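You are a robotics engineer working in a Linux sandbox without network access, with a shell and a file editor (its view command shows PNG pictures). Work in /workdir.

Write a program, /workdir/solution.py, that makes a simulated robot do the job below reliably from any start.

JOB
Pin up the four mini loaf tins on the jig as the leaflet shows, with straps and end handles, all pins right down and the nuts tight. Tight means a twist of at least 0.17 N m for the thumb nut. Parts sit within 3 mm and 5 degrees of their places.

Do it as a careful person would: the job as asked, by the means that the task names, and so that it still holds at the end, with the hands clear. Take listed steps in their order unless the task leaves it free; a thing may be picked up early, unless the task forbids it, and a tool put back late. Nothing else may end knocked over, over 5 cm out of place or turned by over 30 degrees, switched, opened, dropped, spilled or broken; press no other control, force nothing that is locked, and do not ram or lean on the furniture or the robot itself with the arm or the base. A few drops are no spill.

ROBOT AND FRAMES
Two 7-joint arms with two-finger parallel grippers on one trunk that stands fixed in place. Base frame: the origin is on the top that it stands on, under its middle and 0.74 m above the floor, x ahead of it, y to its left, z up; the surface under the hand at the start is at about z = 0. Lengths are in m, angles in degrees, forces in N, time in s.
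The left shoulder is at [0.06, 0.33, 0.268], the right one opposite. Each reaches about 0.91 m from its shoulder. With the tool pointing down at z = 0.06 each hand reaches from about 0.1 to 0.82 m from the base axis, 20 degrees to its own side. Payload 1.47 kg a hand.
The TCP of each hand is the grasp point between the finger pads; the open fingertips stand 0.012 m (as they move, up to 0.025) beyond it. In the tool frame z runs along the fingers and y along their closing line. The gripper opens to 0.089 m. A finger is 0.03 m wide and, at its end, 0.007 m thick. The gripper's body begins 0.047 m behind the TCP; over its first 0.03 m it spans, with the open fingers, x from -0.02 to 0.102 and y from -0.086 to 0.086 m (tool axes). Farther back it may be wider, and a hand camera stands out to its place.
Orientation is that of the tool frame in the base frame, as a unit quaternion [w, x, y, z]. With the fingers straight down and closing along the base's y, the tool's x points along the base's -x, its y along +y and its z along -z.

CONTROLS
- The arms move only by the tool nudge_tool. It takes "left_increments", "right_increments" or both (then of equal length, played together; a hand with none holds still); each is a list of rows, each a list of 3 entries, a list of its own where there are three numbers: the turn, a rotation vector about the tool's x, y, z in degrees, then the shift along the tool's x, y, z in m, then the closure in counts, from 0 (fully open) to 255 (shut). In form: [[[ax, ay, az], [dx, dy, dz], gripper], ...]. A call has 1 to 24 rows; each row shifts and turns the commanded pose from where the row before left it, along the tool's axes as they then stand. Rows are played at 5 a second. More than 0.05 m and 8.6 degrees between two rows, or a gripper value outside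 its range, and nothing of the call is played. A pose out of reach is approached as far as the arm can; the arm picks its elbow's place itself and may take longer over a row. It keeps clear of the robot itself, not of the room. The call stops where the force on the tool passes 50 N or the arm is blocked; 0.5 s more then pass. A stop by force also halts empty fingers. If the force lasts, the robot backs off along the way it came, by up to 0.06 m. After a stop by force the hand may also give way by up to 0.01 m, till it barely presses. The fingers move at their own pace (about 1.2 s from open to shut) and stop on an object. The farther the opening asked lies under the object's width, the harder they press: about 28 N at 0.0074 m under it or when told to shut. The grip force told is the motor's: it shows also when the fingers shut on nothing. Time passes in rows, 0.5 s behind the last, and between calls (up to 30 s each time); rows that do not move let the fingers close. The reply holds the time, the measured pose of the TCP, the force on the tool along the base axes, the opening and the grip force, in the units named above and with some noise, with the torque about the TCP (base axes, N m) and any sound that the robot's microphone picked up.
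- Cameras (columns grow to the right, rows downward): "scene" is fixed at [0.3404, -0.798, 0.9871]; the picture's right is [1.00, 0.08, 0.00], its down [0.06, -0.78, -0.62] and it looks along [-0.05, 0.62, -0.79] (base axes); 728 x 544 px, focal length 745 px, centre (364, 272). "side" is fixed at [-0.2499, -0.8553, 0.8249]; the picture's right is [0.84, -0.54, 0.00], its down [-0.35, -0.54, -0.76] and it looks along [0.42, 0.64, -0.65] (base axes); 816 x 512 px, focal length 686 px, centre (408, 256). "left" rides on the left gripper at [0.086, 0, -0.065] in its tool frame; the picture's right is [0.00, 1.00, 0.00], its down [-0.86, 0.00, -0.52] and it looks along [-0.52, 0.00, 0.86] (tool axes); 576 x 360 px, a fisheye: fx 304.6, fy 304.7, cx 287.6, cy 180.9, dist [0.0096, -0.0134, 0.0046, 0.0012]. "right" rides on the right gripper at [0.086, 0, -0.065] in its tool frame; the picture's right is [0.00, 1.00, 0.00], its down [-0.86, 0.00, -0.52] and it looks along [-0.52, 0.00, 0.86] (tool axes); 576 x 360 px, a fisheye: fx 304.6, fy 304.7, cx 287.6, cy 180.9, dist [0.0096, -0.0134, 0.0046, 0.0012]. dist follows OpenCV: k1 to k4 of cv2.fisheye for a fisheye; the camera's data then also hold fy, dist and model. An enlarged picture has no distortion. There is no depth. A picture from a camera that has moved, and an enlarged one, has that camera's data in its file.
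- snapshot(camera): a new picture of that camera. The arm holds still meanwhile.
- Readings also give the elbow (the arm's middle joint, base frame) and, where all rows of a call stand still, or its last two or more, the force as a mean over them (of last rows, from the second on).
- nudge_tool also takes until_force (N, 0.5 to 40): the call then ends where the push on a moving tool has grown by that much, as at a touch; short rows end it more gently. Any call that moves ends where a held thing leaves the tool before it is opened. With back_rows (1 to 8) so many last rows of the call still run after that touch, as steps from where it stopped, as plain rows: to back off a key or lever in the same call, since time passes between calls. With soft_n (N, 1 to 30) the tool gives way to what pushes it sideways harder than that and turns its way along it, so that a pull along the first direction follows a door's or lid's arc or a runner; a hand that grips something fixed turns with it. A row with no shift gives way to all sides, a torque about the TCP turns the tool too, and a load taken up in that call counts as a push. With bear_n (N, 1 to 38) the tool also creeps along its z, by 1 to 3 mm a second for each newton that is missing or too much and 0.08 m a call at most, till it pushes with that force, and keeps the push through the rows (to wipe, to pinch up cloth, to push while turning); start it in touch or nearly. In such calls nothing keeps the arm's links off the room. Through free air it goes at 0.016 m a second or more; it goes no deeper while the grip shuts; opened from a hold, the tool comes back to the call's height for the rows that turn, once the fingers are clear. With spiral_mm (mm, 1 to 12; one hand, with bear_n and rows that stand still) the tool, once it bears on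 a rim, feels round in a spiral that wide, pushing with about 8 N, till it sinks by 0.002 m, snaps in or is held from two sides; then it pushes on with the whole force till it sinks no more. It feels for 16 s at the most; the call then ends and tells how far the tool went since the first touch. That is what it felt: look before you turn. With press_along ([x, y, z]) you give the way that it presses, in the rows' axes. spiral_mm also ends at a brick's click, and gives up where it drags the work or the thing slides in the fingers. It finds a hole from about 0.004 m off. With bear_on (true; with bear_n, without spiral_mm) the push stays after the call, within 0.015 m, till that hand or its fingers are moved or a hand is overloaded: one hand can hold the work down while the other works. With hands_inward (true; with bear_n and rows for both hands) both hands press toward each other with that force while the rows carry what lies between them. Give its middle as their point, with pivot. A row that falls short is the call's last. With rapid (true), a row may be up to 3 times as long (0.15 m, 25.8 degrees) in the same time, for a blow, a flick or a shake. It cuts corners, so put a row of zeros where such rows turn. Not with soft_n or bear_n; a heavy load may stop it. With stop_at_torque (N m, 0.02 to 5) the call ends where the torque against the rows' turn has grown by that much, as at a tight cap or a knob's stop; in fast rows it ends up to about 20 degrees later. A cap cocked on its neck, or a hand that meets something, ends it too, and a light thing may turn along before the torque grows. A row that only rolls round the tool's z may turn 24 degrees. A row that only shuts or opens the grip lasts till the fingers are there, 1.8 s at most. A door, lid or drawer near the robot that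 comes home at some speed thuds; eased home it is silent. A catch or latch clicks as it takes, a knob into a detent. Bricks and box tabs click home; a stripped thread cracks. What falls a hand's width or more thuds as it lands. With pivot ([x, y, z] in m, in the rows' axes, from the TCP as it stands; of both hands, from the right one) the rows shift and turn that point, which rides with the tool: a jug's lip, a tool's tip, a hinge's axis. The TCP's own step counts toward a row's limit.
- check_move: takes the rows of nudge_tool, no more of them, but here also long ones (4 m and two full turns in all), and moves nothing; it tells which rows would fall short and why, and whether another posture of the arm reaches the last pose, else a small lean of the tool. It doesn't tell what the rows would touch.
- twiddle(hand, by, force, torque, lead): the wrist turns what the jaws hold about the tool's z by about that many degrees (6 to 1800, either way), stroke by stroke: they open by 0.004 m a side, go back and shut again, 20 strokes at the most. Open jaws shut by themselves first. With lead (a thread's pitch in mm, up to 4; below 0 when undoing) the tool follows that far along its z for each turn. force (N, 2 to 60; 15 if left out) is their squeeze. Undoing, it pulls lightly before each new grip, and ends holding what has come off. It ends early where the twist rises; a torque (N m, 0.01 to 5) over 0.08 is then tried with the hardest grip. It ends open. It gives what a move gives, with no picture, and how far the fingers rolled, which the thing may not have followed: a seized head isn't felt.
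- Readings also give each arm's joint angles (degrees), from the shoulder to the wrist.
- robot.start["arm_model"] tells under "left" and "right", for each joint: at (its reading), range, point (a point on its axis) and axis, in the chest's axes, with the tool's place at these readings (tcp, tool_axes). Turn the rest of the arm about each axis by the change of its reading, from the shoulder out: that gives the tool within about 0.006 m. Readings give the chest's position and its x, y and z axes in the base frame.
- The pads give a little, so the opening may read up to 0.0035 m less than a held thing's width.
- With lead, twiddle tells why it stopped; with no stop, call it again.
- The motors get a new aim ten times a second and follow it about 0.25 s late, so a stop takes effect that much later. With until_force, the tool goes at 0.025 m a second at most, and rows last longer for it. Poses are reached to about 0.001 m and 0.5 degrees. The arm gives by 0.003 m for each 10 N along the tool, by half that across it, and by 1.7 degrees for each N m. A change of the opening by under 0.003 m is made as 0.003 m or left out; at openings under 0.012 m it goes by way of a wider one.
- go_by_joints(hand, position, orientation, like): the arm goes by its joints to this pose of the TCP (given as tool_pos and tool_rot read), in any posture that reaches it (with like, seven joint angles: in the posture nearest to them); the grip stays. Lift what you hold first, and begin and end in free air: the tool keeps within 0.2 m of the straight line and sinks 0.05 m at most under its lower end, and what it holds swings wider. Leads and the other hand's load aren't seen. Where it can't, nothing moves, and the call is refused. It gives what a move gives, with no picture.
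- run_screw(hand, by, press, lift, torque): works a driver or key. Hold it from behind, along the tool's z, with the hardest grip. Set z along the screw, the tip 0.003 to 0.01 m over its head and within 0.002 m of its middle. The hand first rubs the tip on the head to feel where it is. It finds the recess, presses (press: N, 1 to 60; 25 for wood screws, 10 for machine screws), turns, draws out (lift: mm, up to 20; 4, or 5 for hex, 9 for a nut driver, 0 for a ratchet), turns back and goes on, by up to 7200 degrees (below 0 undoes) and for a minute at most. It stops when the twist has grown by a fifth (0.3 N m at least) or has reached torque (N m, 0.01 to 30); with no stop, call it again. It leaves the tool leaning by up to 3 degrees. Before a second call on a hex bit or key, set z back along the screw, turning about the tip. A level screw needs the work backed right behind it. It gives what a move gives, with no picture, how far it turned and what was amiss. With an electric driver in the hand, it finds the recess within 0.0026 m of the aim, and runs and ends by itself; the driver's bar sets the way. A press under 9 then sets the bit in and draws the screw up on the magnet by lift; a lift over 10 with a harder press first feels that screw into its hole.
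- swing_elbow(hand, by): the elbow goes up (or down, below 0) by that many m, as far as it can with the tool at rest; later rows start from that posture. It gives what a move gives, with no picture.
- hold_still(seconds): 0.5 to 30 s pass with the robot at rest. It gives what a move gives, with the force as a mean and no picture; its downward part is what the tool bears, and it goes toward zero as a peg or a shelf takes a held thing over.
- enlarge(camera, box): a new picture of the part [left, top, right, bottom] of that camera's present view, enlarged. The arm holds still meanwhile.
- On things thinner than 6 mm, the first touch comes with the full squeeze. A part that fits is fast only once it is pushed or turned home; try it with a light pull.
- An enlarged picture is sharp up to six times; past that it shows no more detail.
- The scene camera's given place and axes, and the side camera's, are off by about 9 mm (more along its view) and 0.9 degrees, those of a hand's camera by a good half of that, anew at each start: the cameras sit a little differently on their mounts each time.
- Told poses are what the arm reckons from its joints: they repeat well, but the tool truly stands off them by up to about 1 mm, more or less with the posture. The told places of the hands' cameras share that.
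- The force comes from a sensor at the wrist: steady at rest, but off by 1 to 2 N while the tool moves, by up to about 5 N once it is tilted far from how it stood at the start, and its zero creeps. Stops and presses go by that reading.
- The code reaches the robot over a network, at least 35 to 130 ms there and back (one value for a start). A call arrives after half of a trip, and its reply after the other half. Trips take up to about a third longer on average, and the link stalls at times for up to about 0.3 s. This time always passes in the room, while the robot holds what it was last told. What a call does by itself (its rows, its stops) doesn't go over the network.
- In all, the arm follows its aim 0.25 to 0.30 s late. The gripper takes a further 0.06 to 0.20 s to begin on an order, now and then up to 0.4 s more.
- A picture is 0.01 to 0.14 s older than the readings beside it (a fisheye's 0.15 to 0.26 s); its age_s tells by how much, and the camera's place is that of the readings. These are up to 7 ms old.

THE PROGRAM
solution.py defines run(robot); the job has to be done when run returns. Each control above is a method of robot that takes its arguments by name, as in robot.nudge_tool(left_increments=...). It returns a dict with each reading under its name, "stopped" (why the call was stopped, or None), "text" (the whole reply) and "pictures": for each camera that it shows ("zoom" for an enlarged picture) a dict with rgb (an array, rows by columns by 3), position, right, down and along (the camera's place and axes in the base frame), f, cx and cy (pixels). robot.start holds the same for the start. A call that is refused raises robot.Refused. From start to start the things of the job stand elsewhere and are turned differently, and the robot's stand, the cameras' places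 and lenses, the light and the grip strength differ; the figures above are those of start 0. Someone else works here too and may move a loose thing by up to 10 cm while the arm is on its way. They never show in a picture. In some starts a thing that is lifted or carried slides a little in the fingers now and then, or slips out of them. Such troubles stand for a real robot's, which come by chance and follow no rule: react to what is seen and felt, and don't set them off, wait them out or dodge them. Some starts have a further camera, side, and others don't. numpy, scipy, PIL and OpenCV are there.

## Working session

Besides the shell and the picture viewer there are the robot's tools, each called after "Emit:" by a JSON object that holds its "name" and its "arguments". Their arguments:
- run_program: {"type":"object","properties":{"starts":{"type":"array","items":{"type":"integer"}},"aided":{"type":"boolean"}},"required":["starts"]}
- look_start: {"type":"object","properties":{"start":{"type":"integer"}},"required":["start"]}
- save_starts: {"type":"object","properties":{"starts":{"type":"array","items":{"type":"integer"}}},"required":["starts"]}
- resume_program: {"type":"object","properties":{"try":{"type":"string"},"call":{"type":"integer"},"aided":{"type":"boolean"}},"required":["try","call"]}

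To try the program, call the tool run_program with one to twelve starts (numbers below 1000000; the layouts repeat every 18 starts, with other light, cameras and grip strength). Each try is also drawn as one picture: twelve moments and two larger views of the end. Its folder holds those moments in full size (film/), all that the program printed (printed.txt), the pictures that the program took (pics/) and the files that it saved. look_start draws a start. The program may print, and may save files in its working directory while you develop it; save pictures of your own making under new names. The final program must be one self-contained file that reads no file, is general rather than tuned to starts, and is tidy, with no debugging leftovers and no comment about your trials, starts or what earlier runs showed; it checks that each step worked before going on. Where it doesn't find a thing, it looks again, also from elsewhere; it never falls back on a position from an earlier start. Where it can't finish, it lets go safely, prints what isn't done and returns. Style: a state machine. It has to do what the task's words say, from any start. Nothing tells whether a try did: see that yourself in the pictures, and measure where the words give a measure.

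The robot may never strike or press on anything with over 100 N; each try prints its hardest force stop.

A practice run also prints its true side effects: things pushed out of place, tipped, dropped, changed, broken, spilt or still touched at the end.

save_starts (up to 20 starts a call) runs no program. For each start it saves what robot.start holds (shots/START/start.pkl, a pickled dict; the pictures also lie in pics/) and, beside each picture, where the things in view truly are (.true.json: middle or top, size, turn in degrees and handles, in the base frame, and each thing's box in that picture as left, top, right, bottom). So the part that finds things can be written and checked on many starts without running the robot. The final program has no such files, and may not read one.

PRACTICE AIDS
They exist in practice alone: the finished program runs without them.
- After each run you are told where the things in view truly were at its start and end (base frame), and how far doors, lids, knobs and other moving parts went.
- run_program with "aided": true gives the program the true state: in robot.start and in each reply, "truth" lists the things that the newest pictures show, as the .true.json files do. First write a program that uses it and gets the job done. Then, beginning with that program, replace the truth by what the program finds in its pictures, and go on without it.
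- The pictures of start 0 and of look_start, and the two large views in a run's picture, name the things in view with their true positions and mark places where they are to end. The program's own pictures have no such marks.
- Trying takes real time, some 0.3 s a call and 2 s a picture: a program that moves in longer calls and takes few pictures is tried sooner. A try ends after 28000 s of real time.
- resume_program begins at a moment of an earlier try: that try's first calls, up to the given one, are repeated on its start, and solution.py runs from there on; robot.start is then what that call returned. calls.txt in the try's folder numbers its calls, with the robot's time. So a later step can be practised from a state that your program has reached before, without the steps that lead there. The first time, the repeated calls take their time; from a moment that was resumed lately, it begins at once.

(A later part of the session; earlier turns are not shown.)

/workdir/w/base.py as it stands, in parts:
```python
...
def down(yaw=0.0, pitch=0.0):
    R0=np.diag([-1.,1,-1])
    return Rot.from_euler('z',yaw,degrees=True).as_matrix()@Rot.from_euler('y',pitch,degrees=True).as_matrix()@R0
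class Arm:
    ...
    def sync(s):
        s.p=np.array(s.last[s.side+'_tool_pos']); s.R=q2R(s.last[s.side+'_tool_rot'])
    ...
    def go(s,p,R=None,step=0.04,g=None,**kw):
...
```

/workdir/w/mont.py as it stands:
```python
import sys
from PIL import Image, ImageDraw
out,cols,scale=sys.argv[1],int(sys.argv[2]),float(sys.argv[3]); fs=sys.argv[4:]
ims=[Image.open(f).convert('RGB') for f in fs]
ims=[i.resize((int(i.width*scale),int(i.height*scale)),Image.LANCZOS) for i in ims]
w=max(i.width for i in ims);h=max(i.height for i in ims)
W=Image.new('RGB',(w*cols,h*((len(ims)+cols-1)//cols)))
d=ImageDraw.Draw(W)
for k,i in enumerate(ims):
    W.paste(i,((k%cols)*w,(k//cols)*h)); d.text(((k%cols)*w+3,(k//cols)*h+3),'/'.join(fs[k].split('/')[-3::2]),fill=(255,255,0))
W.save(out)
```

View /workdir/w/a.png

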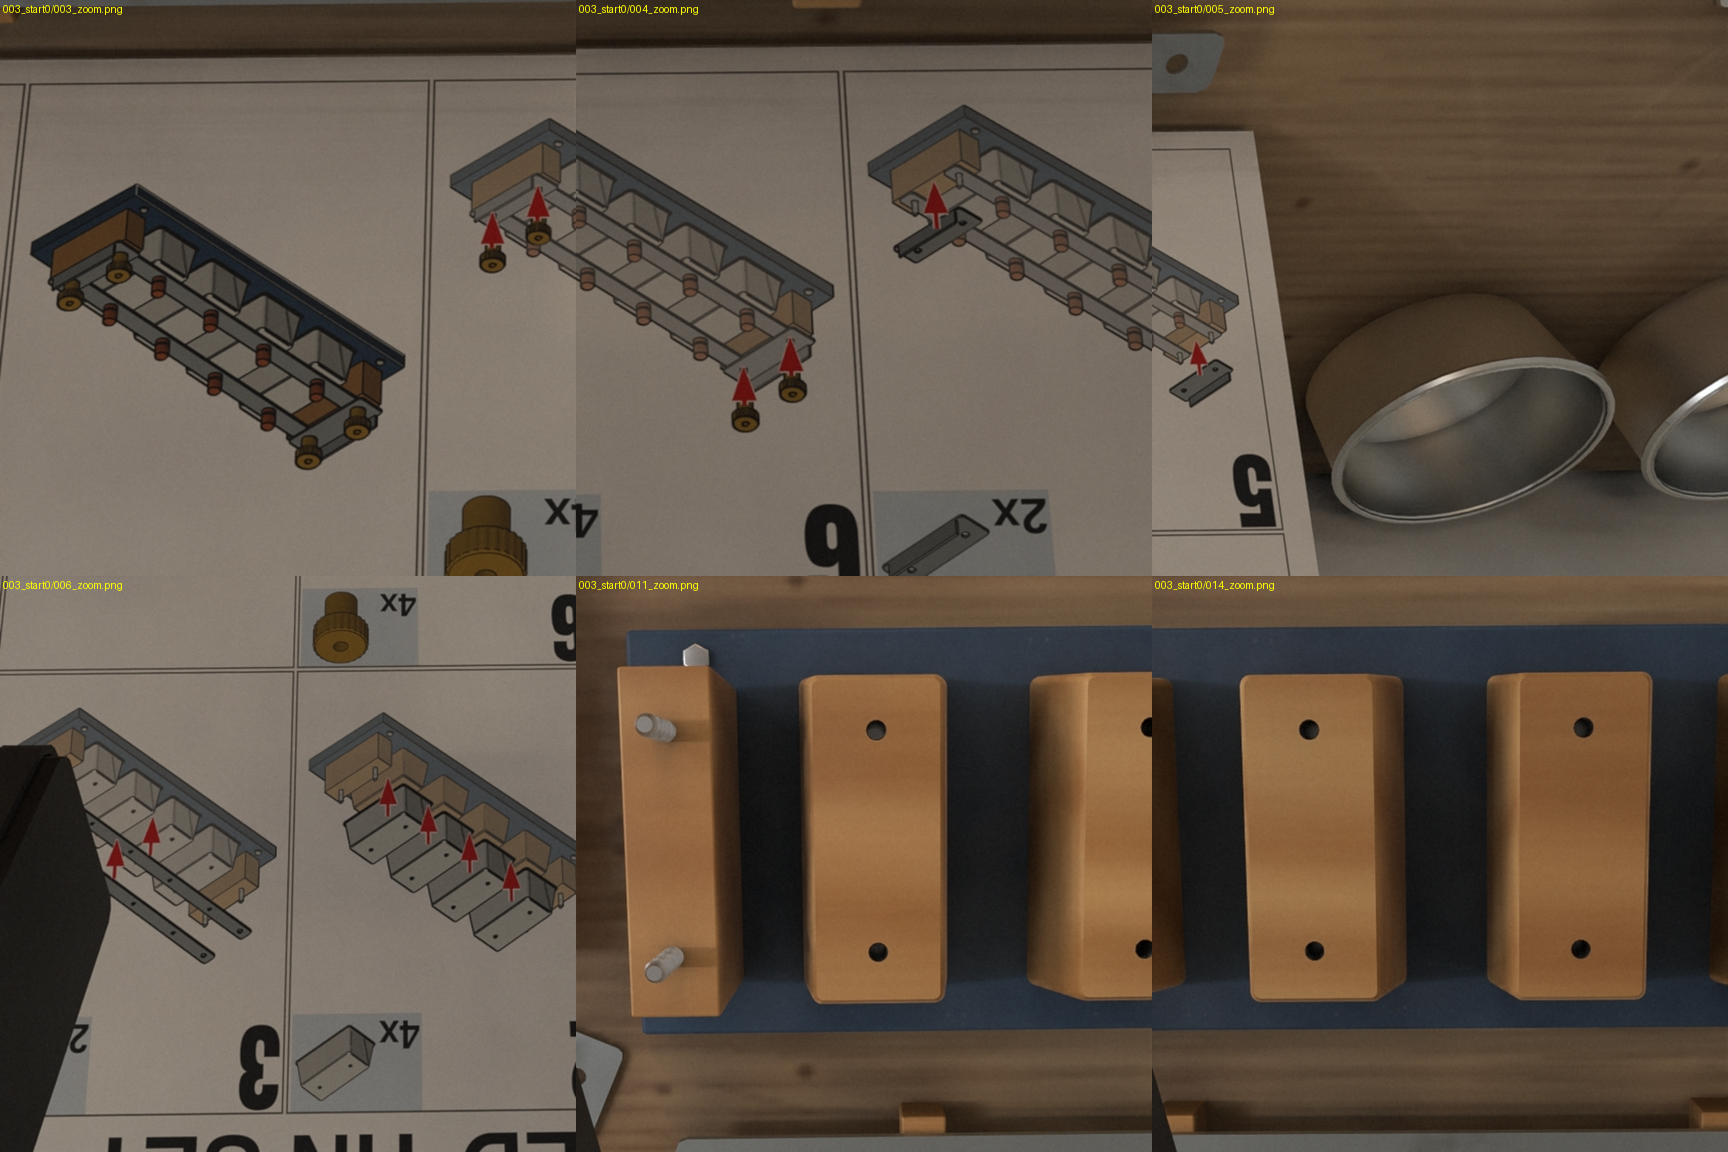

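View /workdir/w/b.png

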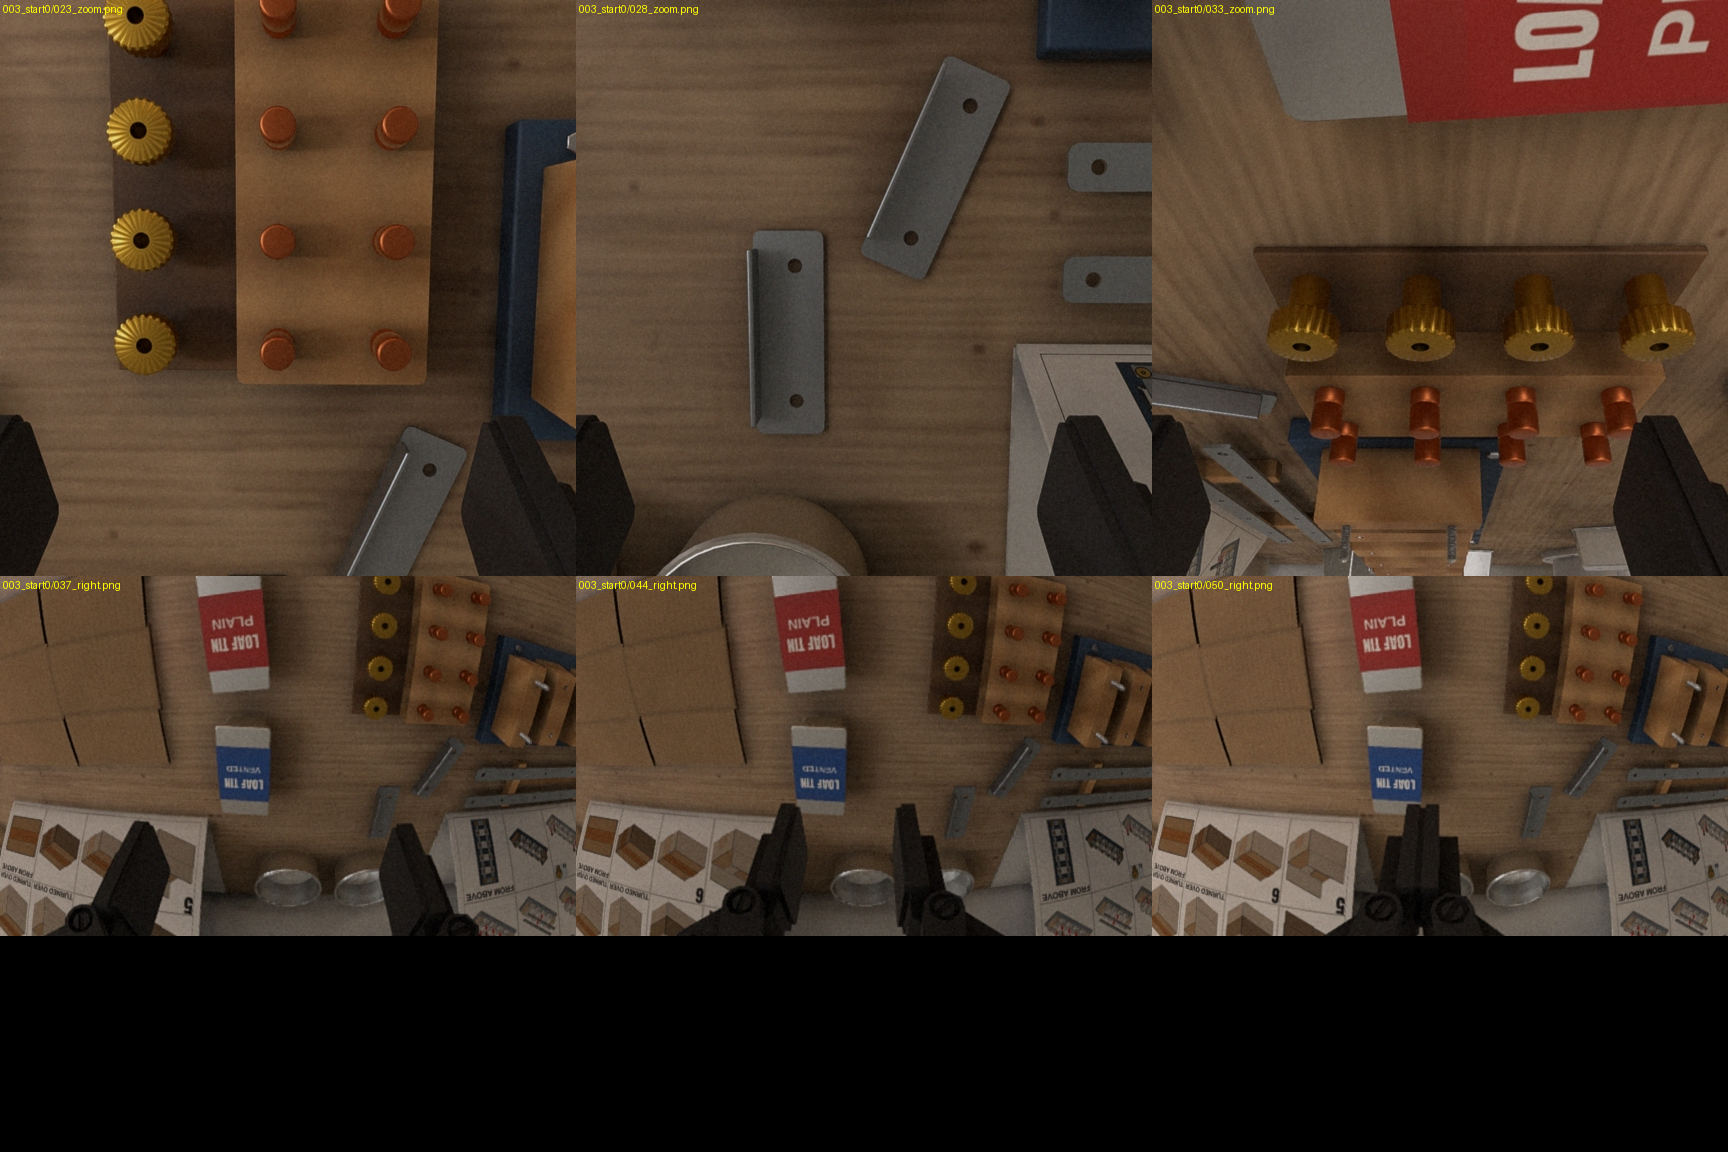

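```bash
cd /workdir; python3 - <<'E'
import pickle, numpy as np
from scipy.spatial.transform import Rotation as Rot
np.set_printoptions(precision=4,suppress=True,linewidth=200)
for i in range(18):
    d=pickle.load(open(f'/workdir/shots/{i}/start.pkl','rb'))
    for s in ('left','right'):
        p=d['pictures'][s]; m=d['arm_model'][s]
        R=np.array(m['tool_axes']).T; t=np.array(m['tcp'])+[0,0,0.268]
        C=np.array([p['right'],p['down'],p['along']]).T
        print(i,s,R.T@(p['position']-t),Rot.from_matrix(R.T@C).as_euler('zxy',degrees=True),p['f'],p['fy'],p['cx'],p['cy'],p['dist'],p['rgb'].shape,p['rgb'].mean((0,1)).round(),d[s+'_joint angles'])
E
```

```text
0 left [ 0.0869 -0.0006 -0.0649] [ 89.8969   0.0109 -31.1241] 304.6 304.7 287.6 180.9 [ 0.0096 -0.0134  0.0046  0.0012] (360, 576, 3) [101.  88.  75.] [32.9, -4.5, 21.5, 98.4, 1.7, 85.8, -125.9]
0 right [ 0.0847 -0.0009 -0.0647] [ 89.8933   0.0114 -31.1092] 304.6 304.7 287.6 180.9 [ 0.0096 -0.0134  0.0046  0.0012] (360, 576, 3) [97. 78. 61.] [-68.7, -15.2, -2.5, 115.8, -0.6, 79.4, 109.0]
1 left [ 0.0861  0.0006 -0.0649] [ 90.0384  -0.0883 -31.097 ] 304.6 304.7 287.6 180.9 [ 0.0096 -0.0134  0.0046  0.0012] (360, 576, 3) [115. 103.  93.] [51.4, -14.3, -12.1, 114.1, -3.1, 79.7, -139.7]
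1 right [ 0.0882  0.0004 -0.0647] [ 90.0327  -0.1069 -31.0994] 304.6 304.7 287.6 180.9 [ 0.0096 -0.0134  0.0046  0.0012] (360, 576, 3) [103.  94.  83.] [75.5, -40.9, -45.4, 130.0, -28.2, 82.3, -137.9]
2 left [ 0.0869 -0.0002 -0.0649] [ 90.0196  -0.0123 -31.161 ] 304.6 304.7 287.6 180.9 [ 0.0096 -0.0134  0.0046  0.0012] (360, 576, 3) [112. 100.  91.] [27.1, -6.2, 2.0, 116.0, 0.2, 70.1, -151.0]
2 right [ 0.0859 -0.0018 -0.0648] [ 90.0269  -0.0229 -31.1927] 304.6 304.7 287.6 180.9 [ 0.0096 -0.0134  0.0046  0.0012] (360, 576, 3) [114.  99.  86.] [73.0, -45.0, -40.6, 125.2, -27.4, 91.8, -139.0]
3 left [ 0.0867 -0.0005 -0.0648] [ 90.0424   0.0446 -31.1499] 304.6 304.7 287.6 180.9 [ 0.0096 -0.0134  0.0046  0.0012] (360, 576, 3) [96. 86. 75.] [-41.5, -21.5, 9.5, 123.9, 3.5, 77.4, 146.5]
3 right [ 0.0852 -0.0012 -0.0647] [ 90.0142   0.0178 -31.1501] 304.6 304.7 287.6 180.9 [ 0.0096 -0.0134  0.0046  0.0012] (360, 576, 3) [93. 79. 65.] [42.6, 2.0, 5.1, 102.7, -0.2, 75.3, -132.3]
4 left [ 0.0852 -0.0001 -0.0648] [ 90.0884  -0.0495 -31.2679] 304.6 304.7 287.6 180.9 [ 0.0096 -0.0134  0.0046  0.0012] (360, 576, 3) [126. 109.  99.] [-55.7, -30.1, 27.5, 128.3, 13.6, 79.2, 145.9]
4 right [ 0.0862  0.002  -0.0647] [ 90.074   -0.0471 -31.2872] 304.6 304.7 287.6 180.9 [ 0.0096 -0.0134  0.0046  0.0012] (360, 576, 3) [123. 105.  92.] [51.7, -2.6, 4.6, 95.1, 0.1, 87.4, -123.9]
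5 left [ 0.0859  0.0003 -0.0649] [ 89.9663  -0.0064 -31.0833] 304.6 304.7 287.6 180.9 [ 0.0096 -0.0134  0.0046  0.0012] (360, 576, 3) [109. 103.  98.] [50.5, -19.0, -13.2, 120.1, -4.3, 78.5, -141.1]
5 right [ 0.0875  0.0008 -0.0647] [ 89.9568  -0.0141 -31.0736] 304.6 304.7 287.6 180.9 [ 0.0096 -0.0134  0.0046  0.0012] (360, 576, 3) [137. 119. 104.] [74.5, -40.4, -41.8, 123.0, -25.6, 89.4, -139.5]
6 left [ 0.0865 -0.0009 -0.0648] [ 89.9774   0.0188 -31.184 ] 304.6 304.7 287.6 180.9 [ 0.0096 -0.0134  0.0046  0.0012] (360, 576, 3) [114. 103.  95.] [-46.3, -24.5, 13.5, 119.5, 5.6, 84.4, 145.5]
6 right [ 0.0841 -0.0004 -0.0648] [ 89.9731  -0.0006 -31.1985] 304.6 304.7 287.6 180.9 [ 0.0096 -0.0134  0.0046  0.0012] (360, 576, 3) [111.  97.  85.] [44.7, 3.9, 4.2, 95.1, -0.3, 81.0, -131.1]
7 left [ 0.086  -0.0008 -0.0649] [ 90.0928  -0.013  -31.0859] 304.6 304.7 287.6 180.9 [ 0.0096 -0.0134  0.0046  0.0012] (360, 576, 3) [84. 76. 72.] [-49.2, -23.4, 13.0, 122.8, 5.2, 80.1, 141.8]
7 right [ 0.0845  0.0001 -0.0647] [ 90.0897  -0.0182 -31.0838] 304.6 304.7 287.6 180.9 [ 0.0096 -0.0134  0.0046  0.0012] (360, 576, 3) [118. 106.  97.] [43.7, 2.4, 4.3, 98.1, -0.2, 79.5, -132.0]
8 left [ 0.0869  0.0006 -0.0649] [ 90.0243  -0.0552 -31.0617] 304.6 304.7 287.6 180.9 [ 0.0096 -0.0134  0.0046  0.0012] (360, 576, 3) [ 90.  99. 101.] [-41.3, -21.2, 15.6, 120.6, 5.6, 79.9, 152.3]
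8 right [ 0.0878 -0.0013 -0.0647] [ 90.0212  -0.0509 -31.0735] 304.6 304.7 287.6 180.9 [ 0.0096 -0.0134  0.0046  0.0012] (360, 576, 3) [96. 86. 80.] [47.8, 8.5, 3.9, 87.2, -0.6, 84.3, -128.2]
9 left [ 0.0859  0.0008 -0.0649] [ 90.0947  -0.012  -31.1605] 304.6 304.7 287.6 180.9 [ 0.0096 -0.0134  0.0046  0.0012] (360, 576, 3) [114. 101.  88.] [59.1, -51.0, -36.3, 121.2, -28.1, 102.2, -152.1]
9 right [ 0.0883  0.0009 -0.0647] [ 90.1062  -0.0121 -31.1621] 304.6 304.7 287.6 180.9 [ 0.0096 -0.0134  0.0046  0.0012] (360, 576, 3) [101.  90.  77.] [28.9, 10.4, 12.9, 96.1, -2.4, 73.9, -137.8]
10 left [ 0.0855 -0.0005 -0.0648] [ 90.0599  -0.009  -31.06  ] 304.6 304.7 287.6 180.9 [ 0.0096 -0.0134  0.0046  0.0012] (360, 576, 3) [114. 107. 100.] [-46.9, -33.2, 24.7, 120.4, 13.3, 90.4, 154.2]
10 right [ 0.0853  0.0014 -0.0646] [ 90.0497  -0.0177 -31.0746] 304.6 304.7 287.6 180.9 [ 0.0096 -0.0134  0.0046  0.0012] (360, 576, 3) [117. 104.  93.] [40.4, -0.8, 4.7, 93.0, 0.0, 87.8, -134.9]
11 left [ 0.0869  0.0005 -0.064 ] [ 90.022   -0.0071 -31.1182] 304.6 304.7 287.6 180.9 [ 0.0096 -0.0134  0.0046  0.0012] (360, 576, 3) [104.  91.  78.] [32.5, -10.7, 6.5, 113.8, 1.2, 76.8, -141.4]
11 right [ 0.0877  0.0014 -0.0644] [ 90.0363  -0.0111 -31.1247] 304.6 304.7 287.6 180.9 [ 0.0096 -0.0134  0.0046  0.0012] (360, 576, 3) [101.  91.  81.] [72.4, -45.3, -41.9, 128.7, -28.2, 88.4, -138.8]
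12 left [ 0.0869 -0.0005 -0.0649] [ 89.9877   0.0665 -31.0755] 304.6 304.7 287.6 180.9 [ 0.0096 -0.0134  0.0046  0.0012] (360, 576, 3) [119. 108.  97.] [-38.2, -12.6, 11.8, 108.6, 2.5, 83.8, 153.1]
12 right [ 0.0857 -0.0017 -0.0646] [ 90.0032   0.0703 -31.0697] 304.6 304.7 287.6 180.9 [ 0.0096 -0.0134  0.0046  0.0012] (360, 576, 3) [122. 106.  93.] [33.5, 12.1, 9.4, 92.5, -2.0, 75.5, -136.8]
13 left [ 0.0871  0.0005 -0.0647] [ 90.0169   0.0704 -31.1524] 304.6 304.7 287.6 180.9 [ 0.0096 -0.0134  0.0046  0.0012] (360, 576, 3) [110.  96.  85.] [-53.5, -28.1, 16.2, 117.2, 7.6, 89.9, 140.7]
13 right [ 0.0874 -0.0022 -0.0646] [ 90.0144   0.0837 -31.1558] 304.6 304.7 287.6 180.9 [ 0.0096 -0.0134  0.0046  0.0012] (360, 576, 3) [118. 102.  89.] [49.7, -5.2, 4.6, 98.0, 0.5, 87.2, -125.5]
14 left [ 0.0871 -0.0004 -0.0648] [ 90.0615   0.0433 -31.2068] 304.6 304.7 287.6 180.9 [ 0.0096 -0.0134  0.0046  0.0012] (360, 576, 3) [111. 101.  96.] [39.8, -18.6, 6.2, 112.1, 2.0, 86.4, -134.4]
14 right [ 0.0855 -0.0019 -0.0645] [ 90.0914   0.0488 -31.1853] 304.6 304.7 287.6 180.9 [ 0.0096 -0.0134  0.0046  0.0012] (360, 576, 3) [92. 81. 74.] [74.8, -42.5, -40.8, 121.1, -26.2, 93.2, -139.1]
15 left [ 0.086  -0.0007 -0.0646] [ 89.9949   0.0638 -31.094 ] 304.6 304.7 287.6 180.9 [ 0.0096 -0.0134  0.0046  0.0012] (360, 576, 3) [148. 127. 108.] [-40.8, -28.3, 8.0, 132.9, 4.0, 75.3, 145.2]
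15 right [ 0.0851  0.0006 -0.0647] [ 89.9922   0.068  -31.1045] 304.6 304.7 287.6 180.9 [ 0.0096 -0.0134  0.0046  0.0012] (360, 576, 3) [143. 117.  99.] [43.7, 2.6, 4.4, 102.1, -0.2, 75.3, -131.9]
16 left [ 0.0855 -0.0008 -0.0648] [ 90.0332  -0.0063 -31.1965] 304.6 304.7 287.6 180.9 [ 0.0096 -0.0134  0.0046  0.0012] (360, 576, 3) [101.  94.  84.] [-50.0, -31.4, 19.9, 128.1, 10.3, 81.7, 145.7]
16 right [ 0.0845  0.0013 -0.0647] [ 90.0285  -0.0012 -31.1735] 304.6 304.7 287.6 180.9 [ 0.0096 -0.0134  0.0046  0.0012] (360, 576, 3) [113. 102.  93.] [43.3, 1.9, 3.7, 91.1, -0.1, 87.0, -133.0]
17 left [ 0.0864  0.0009 -0.0647] [ 90.0275  -0.0234 -31.0835] 304.6 304.7 287.6 180.9 [ 0.0096 -0.0134  0.0046  0.0012] (360, 576, 3) [101.  91.  86.] [-35.5, -22.3, 9.2, 116.7, 3.5, 85.4, 152.8]
17 right [ 0.0873 -0.0004 -0.0633] [ 90.0273  -0.0344 -31.1046] 304.6 304.7 287.6 180.9 [ 0.0096 -0.0134  0.0046  0.0012] (360, 576, 3) [100.  94.  90.] [28.5, 8.9, 12.3, 94.5, -2.0, 76.8, -138.8]
```

Emit:
{"name": "look_start", "arguments": {"start": 1}}

```text
t: 0.0
left_tool_pos: [0.3836, 0.0814, 0.3338]
left_tool_rot: [0.002, 0.0, 1.0, 0.0]
left_wrist_force: [0.0, 0.0, 0.0]
left_moment: [0.0, 0.0, 0.0]
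left_width: 0.0888
left_grip_force: 0.0
left_joint angles: [51.4, -14.3, -12.1, 114.1, -3.1, 79.7, -139.7]
left_elbow: [0.055, 0.3538, 0.565]
right_tool_pos: [0.3946, -0.2411, 0.2886]
right_tool_rot: [0.0, 0.0, 1.0, -0.001]
right_wrist_force: [0.0, 0.0, 0.0]
right_moment: [0.0, 0.0, 0.0]
right_width: 0.0888
right_grip_force: 0.0
right_joint angles: [75.5, -40.9, -45.4, 130.0, -28.2, 82.3, -137.9]
right_elbow: [0.055, -0.4979, 0.5142]
chest position: [0.0001, 0.0001, 0.2679]
chest axes: [[1.0, -0.0002, 0.0], [0.0002, 1.0, 0.0], [0.0, 0.0, 1.0]]
pictures: runs/004_start1/pics/000_scene.png, runs/004_start1/pics/000_right.png, runs/004_start1/pics/000_left.png, runs/004_start1/pics/000_side.png
```

```bash
cd /workdir; cat > w/logrobot.py <<'E'
class LogRobot:
    def __init__(s,r):
        s.r=r; s.start=r.start; s.Refused=r.Refused; s.log=[('start',{},s.strip(r.start),time.time())]
    def strip(s,d):
        d=dict(d); d['pictures']={k:{a:(b if a!='rgb' else cv2.imencode('.png',b)[1]) for a,b in p.items()} for k,p in d.get('pictures',{}).items()}; return d
    def __getattr__(s,n):
        def f(**k):
            d=getattr(s.r,n)(**k); s.log.append((n,k,s.strip(d),time.time())); return d
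        return f
    def save(s): pickle.dump(s.log,open('log.pkl','wb'))
E
cat w/base.py w/logrobot.py > solution.py; cat >> solution.py <<'E'
def run(robot):
    robot=LogRobot(robot)
    L=Arm(robot,'left')
    def settle():
        L.last=robot.hold_still(seconds=0.6); L.sync(); print('   settled',L.p,L.last['left_tool_rot'],L.last['left_joint angles'])
    def look():
        r=robot.snapshot(camera='left'); 
        robot.enlarge(camera='left',box=[138,30,438,330])
    c=np.array([0.30,-0.05,0.05])
    L.go([0.33,-0.05,0.25],down(0,0))
    for yaw,pitch,d in ((0,20,0.2),(45,0,0.2),(90,0,0.2),(135,0,0.2),(180,0,0.2),(180,25,0.2),(225,0,0.2),(270,0,0.2),(180,0,0.14),(90,20,0.14),(0,0,0.14)):
        R=down(yaw,pitch)
        cam=c-d*(R@np.array([-0.517,0,0.856]))
        p=cam-R@np.array([0.086,0,-0.065])
        if pitch==0 and d==0.2: p=c+[0,0,0.12]
        p[2]=max(p[2],0.125)
        L.go(p,R); settle(); look()
    for dx in (0.002,0.001,0.0005,0.0005,-0.0005,-0.0005,-0.001,0.0002,0.0002,0.0002):
        r=robot.nudge_tool(left_increments=[[[0,0,0],[dx,0,0],0]]); print(dx,r['left_tool_pos'],r['t'])
        r=robot.nudge_tool(left_increments=[[[0,0,0],[0,0,0],0]]); print('      ',r['left_tool_pos'],r['t'])
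    robot.save()
    print(robot.log[-1][3]-robot.log[0][3])
E
```

```text
(no output)
```

Emit:
{"name": "run_program", "arguments": {"starts": [0]}}

```text
start 0: the program ran to its end; ended at 56 s after 65 calls; force stops 0; side effects: none; picture: runs/005_start0/film.png
truly, at the start (base frame, m): mini loaf tin middle [0.055, 0.139, 0.021], turned -73.0 degrees; mini loaf tin middle [0.237, 0.362, 0.021], turned 168.0 degrees; mini loaf tin middle [0.317, 0.203, 0.021], turned -100.0 degrees; mini loaf tin middle [0.407, 0.342, 0.021], turned 24.0 degrees; flat strap middle [0.418, -0.05, 0.015], turned -90.0 degrees; flat strap middle [0.466, -0.05, 0.015], turned -90.0 degrees; tack pin middle [0.195, -0.305, 0.025], turned -90.0 degrees; tack pin middle [0.195, -0.35, 0.025], turned -90.0 degrees; tack pin middle [0.238, -0.305, 0.025], turned -90.0 degrees; tack pin middle [0.238, -0.35, 0.025], turned -90.0 degrees; tack pin middle [0.281, -0.305, 0.025], turned -90.0 degrees; tack pin middle [0.281, -0.35, 0.025], turned -90.0 degrees; tack pin middle [0.324, -0.305, 0.025], turned -90.0 degrees; tack pin middle [0.324, -0.35, 0.025], turned -90.0 degrees; end handle middle [0.418, -0.294, 0.009], turned -114.0 degrees; end handle middle [0.493, -0.36, 0.009], turned -90.0 degrees
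truly, at the end (base frame, m): mini loaf tin middle [0.055, 0.139, 0.021], turned -73.0 degrees; mini loaf tin middle [0.237, 0.362, 0.021], turned 168.0 degrees; mini loaf tin middle [0.317, 0.203, 0.021], turned -100.0 degrees; mini loaf tin middle [0.407, 0.342, 0.021], turned 24.0 degrees; flat strap middle [0.418, -0.05, 0.015], turned -90.0 degrees; flat strap middle [0.466, -0.05, 0.015], turned -90.0 degrees; tack pin middle [0.195, -0.305, 0.025], turned -90.0 degrees; tack pin middle [0.195, -0.35, 0.025], turned -90.0 degrees; tack pin middle [0.238, -0.305, 0.025], turned -90.0 degrees; tack pin middle [0.238, -0.35, 0.025], turned -90.0 degrees; tack pin middle [0.281, -0.305, 0.025], turned -90.0 degrees; tack pin middle [0.281, -0.35, 0.025], turned -90.0 degrees; tack pin middle [0.324, -0.305, 0.025], turned -90.0 degrees; tack pin middle [0.324, -0.35, 0.025], turned -90.0 degrees; end handle middle [0.418, -0.294, 0.009], turned -114.0 degrees; end handle middle [0.493, -0.36, 0.009], turned -90.0 degrees
[ 0.2997 -0.05    0.1704] [0.0, -0.384, 0.923, -0.001] [36.1, 0.0, 21.6, 126.9, 0.1, 53.0, -77.3]
left go [ 0.3  -0.05  0.17] -> [ 0.3001 -0.05    0.1692] 9.1 []
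   settled [ 0.3001 -0.0501  0.1692] [-0.001, -0.705, 0.709, 0.002] [36.0, 0.4, 21.7, 126.6, -0.1, 53.2, -32.6]
left go [ 0.3  -0.05  0.17] -> [ 0.3003 -0.0502  0.1703] 12.3 []
   settled [ 0.3003 -0.0502  0.1703] [-0.001, 0.924, -0.382, 0.0] [35.9, 0.2, 21.9, 126.7, -0.2, 53.2, 13.0]
left go [ 0.3  -0.05  0.17] -> [ 0.2998 -0.0499  0.1698] 15.4 []
   settled [ 0.2998 -0.0499  0.1694] [-0.001, 1.0, 0.0, -0.001] [35.7, 0.3, 22.0, 126.8, -0.1, 53.1, 57.8]
left go [ 0.2708877  -0.05        0.15360344] -> [ 0.2709 -0.0503  0.1536] 18.2 []
   settled [ 0.2709 -0.0506  0.1538] [0.002, 0.976, 0.002, 0.217] [38.2, -6.2, 30.9, 140.0, -31.9, 40.4, 93.2]
left go [ 0.3  -0.05  0.17] -> [ 0.2993 -0.0494  0.1702] 21.6 []
   settled [ 0.3001 -0.0494  0.1702] [-0.002, 0.925, 0.381, 0.002] [33.1, 0.2, 24.6, 126.7, -0.4, 53.3, 102.8]
left go [ 0.3  -0.05  0.17] -> [ 0.2997 -0.0501  0.1699] 24.8 []
   settled [ 0.2999 -0.0502  0.17  ] [0.001, 0.706, 0.708, 0.0] [33.0, 0.1, 24.8, 127.0, -0.1, 52.9, 148.0]
left go [ 0.28638 -0.05     0.125  ] -> [ 0.2856 -0.0498  0.1252] 29.1 []
   settled [ 0.2858 -0.0501  0.1255] [-0.001, 1.0, 0.001, -0.001] [32.4, 3.5, 27.0, 131.5, -2.1, 45.6, 61.0]
left go [ 0.3      -0.018445  0.125   ] -> [ 0.3004 -0.0184  0.1249] 33.5 []
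   settled [ 0.3004 -0.0185  0.1249] [-0.123, -0.695, 0.697, -0.126] [39.3, -7.5, 14.1, 148.8, 33.1, 25.4, -65.1]
left go [ 0.31362 -0.05     0.125  ] -> [ 0.3136 -0.0495  0.1249] 37.9 []
   settled [ 0.3136 -0.0492  0.1248] [-0.001, -0.001, 1.0, 0.003] [40.5, 5.9, 16.0, 128.4, -2.4, 46.2, -121.8]
0.002 [0.3113, -0.0491, 0.1245] 40.1
       [0.3116, -0.0491, 0.1246] 40.9
0.001 [0.3103, -0.0496, 0.1247] 41.7
       [0.3105, -0.0496, 0.1247] 42.5
0.0005 [0.3097, -0.0494, 0.1244] 43.5
       [0.3095, -0.0495, 0.1245] 44.3
0.0005 [0.3095, -0.0496, 0.1245] 45.1
       [0.3095, -0.0495, 0.1245] 46.0
-0.0005 [0.3095, -0.0496, 0.1245] 46.8
       [0.3095, -0.0496, 0.1245] 47.6
-0.0005 [0.3106, -0.0496, 0.1247] 48.4
       [0.3104, -0.0496, 0.1246] 49.2
-0.001 [0.3116, -0.0494, 0.1247] 50.0
       [0.3114, -0.0494, 0.1247] 50.9
0.0002 [0.3114, -0.0494, 0.1247] 51.7
       [0.3114, -0.0494, 0.1247] 52.5
0.0002 [0.3114, -0.0494, 0.1247] 53.3
       [0.3114, -0.0494, 0.1247] 54.1
0.0002 [0.3104, -0.0495, 0.1245] 54.9
       [0.3105, -0.0495, 0.1246] 55.7
89.51726245880127
```

```bash
cd /workdir; ls runs runs/005*; head -24 runs/005_start0/printed.txt; df -h .
```

```text
runs:
002_start0
003_start0
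004_start1
005_start0

runs/005_start0:
calls.txt
film
film.png
log.pkl
pics
printed.txt
solution.py
left go [ 0.33 -0.05  0.25] -> [ 0.3294 -0.0503  0.2501] 1.3 []
left go [ 0.31997189 -0.05        0.15574651] -> [ 0.3203 -0.05    0.156 ] 2.5 []
   settled [ 0.3203 -0.0496  0.1555] [-0.172, 0.0, 0.985, -0.002] [29.7, 13.1, 20.2, 113.3, 11.6, 67.5, -135.8]
left go [ 0.3  -0.05  0.17] -> [ 0.2995 -0.05    0.1704] 5.9 []
   settled [ 0.2997 -0.05    0.1704] [0.0, -0.384, 0.923, -0.001] [36.1, 0.0, 21.6, 126.9, 0.1, 53.0, -77.3]
left go [ 0.3  -0.05  0.17] -> [ 0.3001 -0.05    0.1692] 9.1 []
   settled [ 0.3001 -0.0501  0.1692] [-0.001, -0.705, 0.709, 0.002] [36.0, 0.4, 21.7, 126.6, -0.1, 53.2, -32.6]
left go [ 0.3  -0.05  0.17] -> [ 0.3003 -0.0502  0.1703] 12.3 []
   settled [ 0.3003 -0.0502  0.1703] [-0.001, 0.924, -0.382, 0.0] [35.9, 0.2, 21.9, 126.7, -0.2, 53.2, 13.0]
left go [ 0.3  -0.05  0.17] -> [ 0.2998 -0.0499  0.1698] 15.4 []
   settled [ 0.2998 -0.0499  0.1694] [-0.001, 1.0, 0.0, -0.001] [35.7, 0.3, 22.0, 126.8, -0.1, 53.1, 57.8]
left go [ 0.2708877  -0.05        0.15360344] -> [ 0.2709 -0.0503  0.1536] 18.2 []
   settled [ 0.2709 -0.0506  0.1538] [0.002, 0.976, 0.002, 0.217] [38.2, -6.2, 30.9, 140.0, -31.9, 40.4, 93.2]
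left go [ 0.3  -0.05  0.17] -> [ 0.2993 -0.0494  0.1702] 21.6 []
   settled [ 0.3001 -0.0494  0.1702] [-0.002, 0.925, 0.381, 0.002] [33.1, 0.2, 24.6, 126.7, -0.4, 53.3, 102.8]
left go [ 0.3  -0.05  0.17] -> [ 0.2997 -0.0501  0.1699] 24.8 []
   settled [ 0.2999 -0.0502  0.17  ] [0.001, 0.706, 0.708, 0.0] [33.0, 0.1, 24.8, 127.0, -0.1, 52.9, 148.0]
left go [ 0.28638 -0.05     0.125  ] -> [ 0.2856 -0.0498  0.1252] 29.1 []
   settled [ 0.2858 -0.0501  0.1255] [-0.001, 1.0, 0.001, -0.001] [32.4, 3.5, 27.0, 131.5, -2.1, 45.6, 61.0]
left go [ 0.3      -0.018445  0.125   ] -> [ 0.3004 -0.0184  0.1249] 33.5 []
   settled [ 0.3004 -0.0185  0.1249] [-0.123, -0.695, 0.697, -0.126] [39.3, -7.5, 14.1, 148.8, 33.1, 25.4, -65.1]
left go [ 0.31362 -0.05     0.125  ] -> [ 0.3136 -0.0495  0.1249] 37.9 []
   settled [ 0.3136 -0.0492  0.1248] [-0.001, -0.001, 1.0, 0.003] [40.5, 5.9, 16.0, 128.4, -2.4, 46.2, -121.8]
0.002 [0.3113, -0.0491, 0.1245] 40.1
Filesystem      Size  Used Avail Use% Mounted on
/dev/vda        252G  1.5G   80G   2% /
```

```bash
cd /workdir; cat > w/rd.py <<'E'
import pickle, numpy as np, cv2
from scipy.spatial.transform import Rotation as Rot
np.set_printoptions(precision=4,suppress=True,linewidth=200)
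def q2R(q): return Rot.from_quat([q[1],q[2],q[3],q[0]]).as_matrix()
def load(path):
    log=pickle.load(open(path,'rb'))
    for e in log:
        for p in e[2].get('pictures',{}).values(): p['rgb']=cv2.imdecode(p['rgb'],1)
    return log
E
python3 - <<'E'
import sys; sys.path.insert(0,'/workdir/w')
from rd import *
log=load('/workdir/runs/005_start0/log.pkl')
for i,(n,k,d,t) in enumerate(log):
    if 'left_tool_pos' in d: p=np.array(d['left_tool_pos']); R=q2R(d['left_tool_rot'])
    if n in('snapshot','enlarge') and i<8: print(d.keys())
    if n=='snapshot':
        c=d['pictures']['left']; C=np.array([c['right'],c['down'],c['along']]).T
        print(R.T@(c['position']-p),Rot.from_matrix(R.T@C).as_euler('zxy',degrees=True),c['age_s'])
    if i<14: print(n,round(t-log[i-1][3],2))
E
python3 w/mont.py w/a.png 4 0.7 runs/005_start0/pics/*zoom.png
```

```text
start -89.52
nudge_tool 1.27
nudge_tool 1.26
hold_still 0.94
dict_keys(['stopped', 'text', 'taken', 'pictures'])
[ 0.0869 -0.0005 -0.0647] [ 89.8832   0.1369 -31.1372] 0.24
snapshot 2.43
dict_keys(['stopped', 'text', '1.60 times; it has an f, cx and cy of its own', 'pictures'])
enlarge 1.89
nudge_tool 1.82
hold_still 1.61
[ 0.0868 -0.0002 -0.0651] [ 89.981   -0.0383 -30.9827] 0.255
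snapshot 1.92
enlarge 1.73
nudge_tool 1.49
hold_still 0.87
[ 0.0872  0.0007 -0.0648] [ 89.9103  -0.0332 -31.1459] 0.232
snapshot 1.98
enlarge 1.49
[ 0.0863  0.0006 -0.0648] [ 89.9628  -0.094  -31.1723] 0.256
[ 0.0857  0.0008 -0.0649] [ 89.9653  -0.0585 -31.1268] 0.246
[ 0.0861  0.0007 -0.0647] [ 89.9231  -0.0975 -31.2241] 0.235
[ 0.0856  0.0004 -0.0646] [ 89.8813  -0.0782 -31.2424] 0.24
[ 0.0857 -0.0005 -0.0648] [ 89.9431  -0.0253 -31.1833] 0.24
[ 0.0857  0.0002 -0.0649] [ 89.9638  -0.074  -31.1833] 0.258
[ 0.0867  0.0004 -0.0644] [ 89.9139  -0.0528 -31.1082] 0.252
[ 0.0868 -0.0007 -0.0647] [ 89.8533   0.073  -31.191 ] 0.246
```

View /workdir/w/a.png

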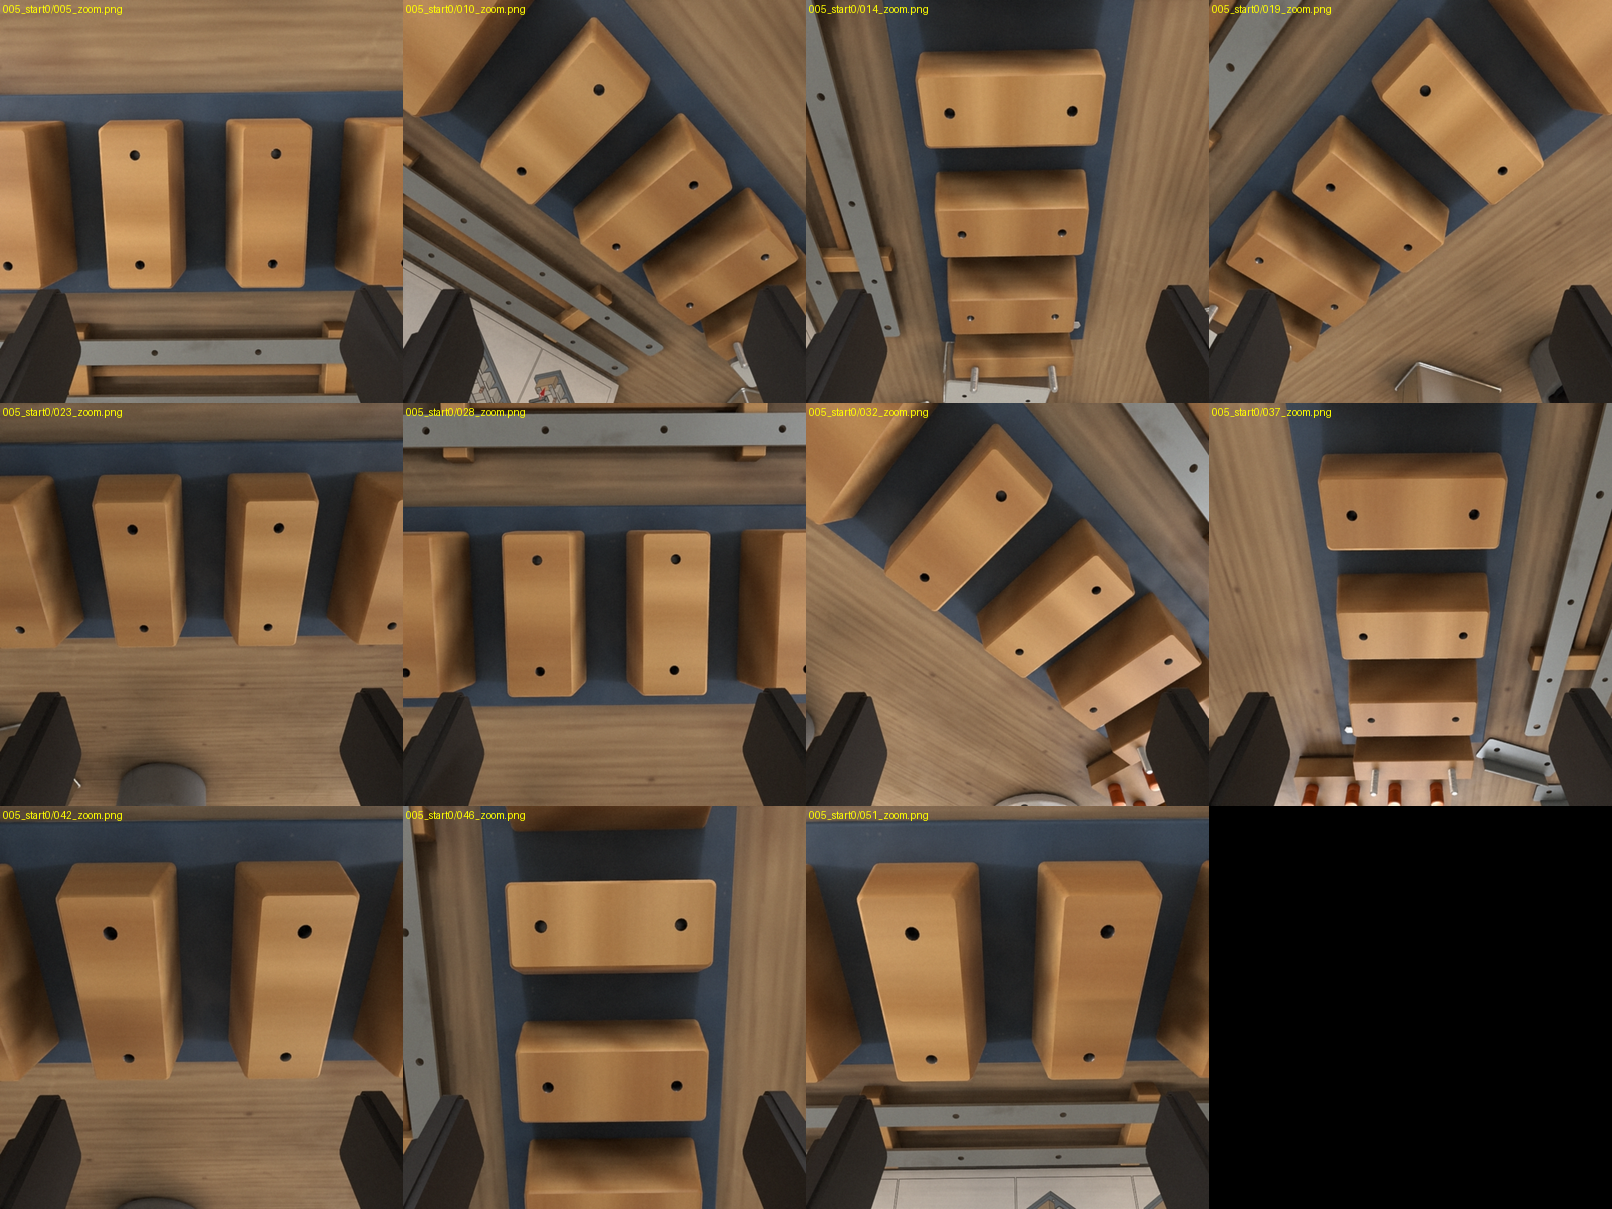

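```bash
cd /workdir; cat > w/ba.py <<'E'
import sys; sys.path.insert(0,'/workdir/w')
from rd import *
from scipy.optimize import least_squares
log=load('/workdir/runs/005_start0/log.pkl')
Mnom=Rot.from_euler('zxy',[90,0,-31.13],degrees=True).as_matrix(); tnom=np.array([0.086,0,-0.0648])
views=[]
for n,k,d,t in log:
    if 'left_tool_pos' in d: p=np.array(d['left_tool_pos']); R=q2R(d['left_tool_rot'])
    if n in('enlarge',):
        c=d['pictures']['zoom']; C=np.array([c['right'],c['down'],c['along']]).T
        C=Rot.from_matrix(C).as_matrix()
        g=cv2.GaussianBlur(c['rgb'][...,0].astype(np.float32),(0,0),0.7)
        bg=cv2.medianBlur(c['rgb'][...,0],51).astype(np.float32)
        m=((g<0.68*bg)&(bg>110)).astype(np.uint8)
        pts=[]
        for ct in cv2.findContours(m,cv2.RETR_EXTERNAL,cv2.CHAIN_APPROX_NONE)[0]:
            if not 18<len(ct)<90: continue
            h=cv2.convexHull(ct); M=cv2.moments(h)
            if M['m00']<30: continue
            mk=np.zeros_like(m); cv2.fillConvexPoly(mk,h,1); yy,xx=np.nonzero(mk); uv=np.array([xx.mean(),yy.mean()])
            ray=C@np.array([(uv[0]-c['cx'])/c['f'],(uv[1]-c['cy'])/c['f'],1]); P=c['position']+ray*(0.052-c['position'][2])/ray[2]
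            for j,(x,y) in enumerate([(x,y) for y in (-0.114,-0.038,0.038,0.114) for x in (-0.03,0.03)]):
                if np.hypot(P[0]-0.30-x,P[1]+0.05-y)<0.017 and cv2.contourArea(ct)>0.75*M['m00']: pts.append((j,uv))
        views.append(dict(C=C,c=c['position'],p=p,f=c['f'],cx=c['cx'],cy=c['cy'],pts=pts)); print(len(pts),end=' ')
P0=np.array([(0.3+x,-0.05+y,0.052) for y in (-0.114,-0.038,0.038,0.114) for x in (-0.03,0.03)])
for src in ('cam','tool'):
  for freef in (0,1):
    def res(x):
        P=P0+x[9:].reshape(-1,3); out=[]
        for v in views:
            c=v['c'] if src=='cam' else v['p']+v['C']@Mnom.T@tnom
            C=v['C']@Rot.from_rotvec(x[:3]).as_matrix(); c=c+v['C']@Mnom.T@x[3:6]
            for j,uv in v['pts']:
                q=C.T@(P[j]-c); out+=list((q[:2]/q[2]*v['f']*(1+freef*x[6])+[v['cx'],v['cy']]-uv)*q[2]/v['f']*1000)
        return np.r_[out,x[6:9]*1e-3]
    s=least_squares(res,np.zeros(33),loss='soft_l1',f_scale=0.2,x_scale=1e-3)
    print('\n',src,freef,'rms mm',np.sqrt(np.mean(s.fun**2)),np.median(abs(s.fun)),'rot',np.degrees(s.x[:3]),'t',s.x[3:6]*1000,'f',s.x[6]); print((P0+s.x[9:].reshape(-1,3)).T)
E
python3 w/ba.py
```

```text
5 6 6 6 6 5 6 6 4 4 4 
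 cam 0 rms mm 0.11502717444408235 0.06885345247807394 rot [ 0.243  -0.1528  0.8706] t [ 4.1056 -2.1852 -0.4591] f 2.248354328650978e-17
[[ 0.2666  0.3308  0.2667  0.331   0.2669  0.3312  0.2672  0.3313]
 [-0.1681 -0.1688 -0.09   -0.0902 -0.0117 -0.0119  0.0664  0.0663]
 [ 0.0571  0.0568  0.0568  0.0567  0.0567  0.0566  0.0567  0.0566]]

 cam 1 rms mm 0.1145478930741746 0.06911179355913001 rot [ 0.2456 -0.1406  0.8559] t [ 4.2288 -2.217  -0.7283] f 0.0035238237402265313
[[ 0.2667  0.3307  0.2668  0.3309  0.267   0.3311  0.2673  0.3311]
 [-0.1678 -0.1684 -0.0899 -0.0901 -0.0118 -0.012   0.066   0.066 ]
 [ 0.0572  0.0568  0.0569  0.0568  0.0568  0.0567  0.0568  0.0567]]

 tool 0 rms mm 0.09554652990125419 0.06541843086226388 rot [0.3919 0.0593 0.6316] t [ 3.5872 -2.7791  0.1025] f 8.820692606954439e-18
[[ 0.2677  0.3316  0.2675  0.3315  0.2673  0.3314  0.2672  0.3311]
 [-0.1671 -0.167  -0.0893 -0.0892 -0.0113 -0.0112  0.0667  0.0669]
 [ 0.0567  0.0567  0.0565  0.0564  0.0564  0.0563  0.0561  0.056 ]]

 tool 1 rms mm 0.09444314367681464 0.06062335324684028 rot [0.3903 0.0711 0.6168] t [ 3.7247 -2.8084 -0.1713] f 0.003923602215011849
[[ 0.2679  0.3315  0.2676  0.3314  0.2674  0.3313  0.2672  0.3309]
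 [-0.1668 -0.1667 -0.0892 -0.0891 -0.0114 -0.0112  0.0663  0.0665]
 [ 0.0568  0.0568  0.0566  0.0565  0.0565  0.0564  0.0562  0.0561]]
```

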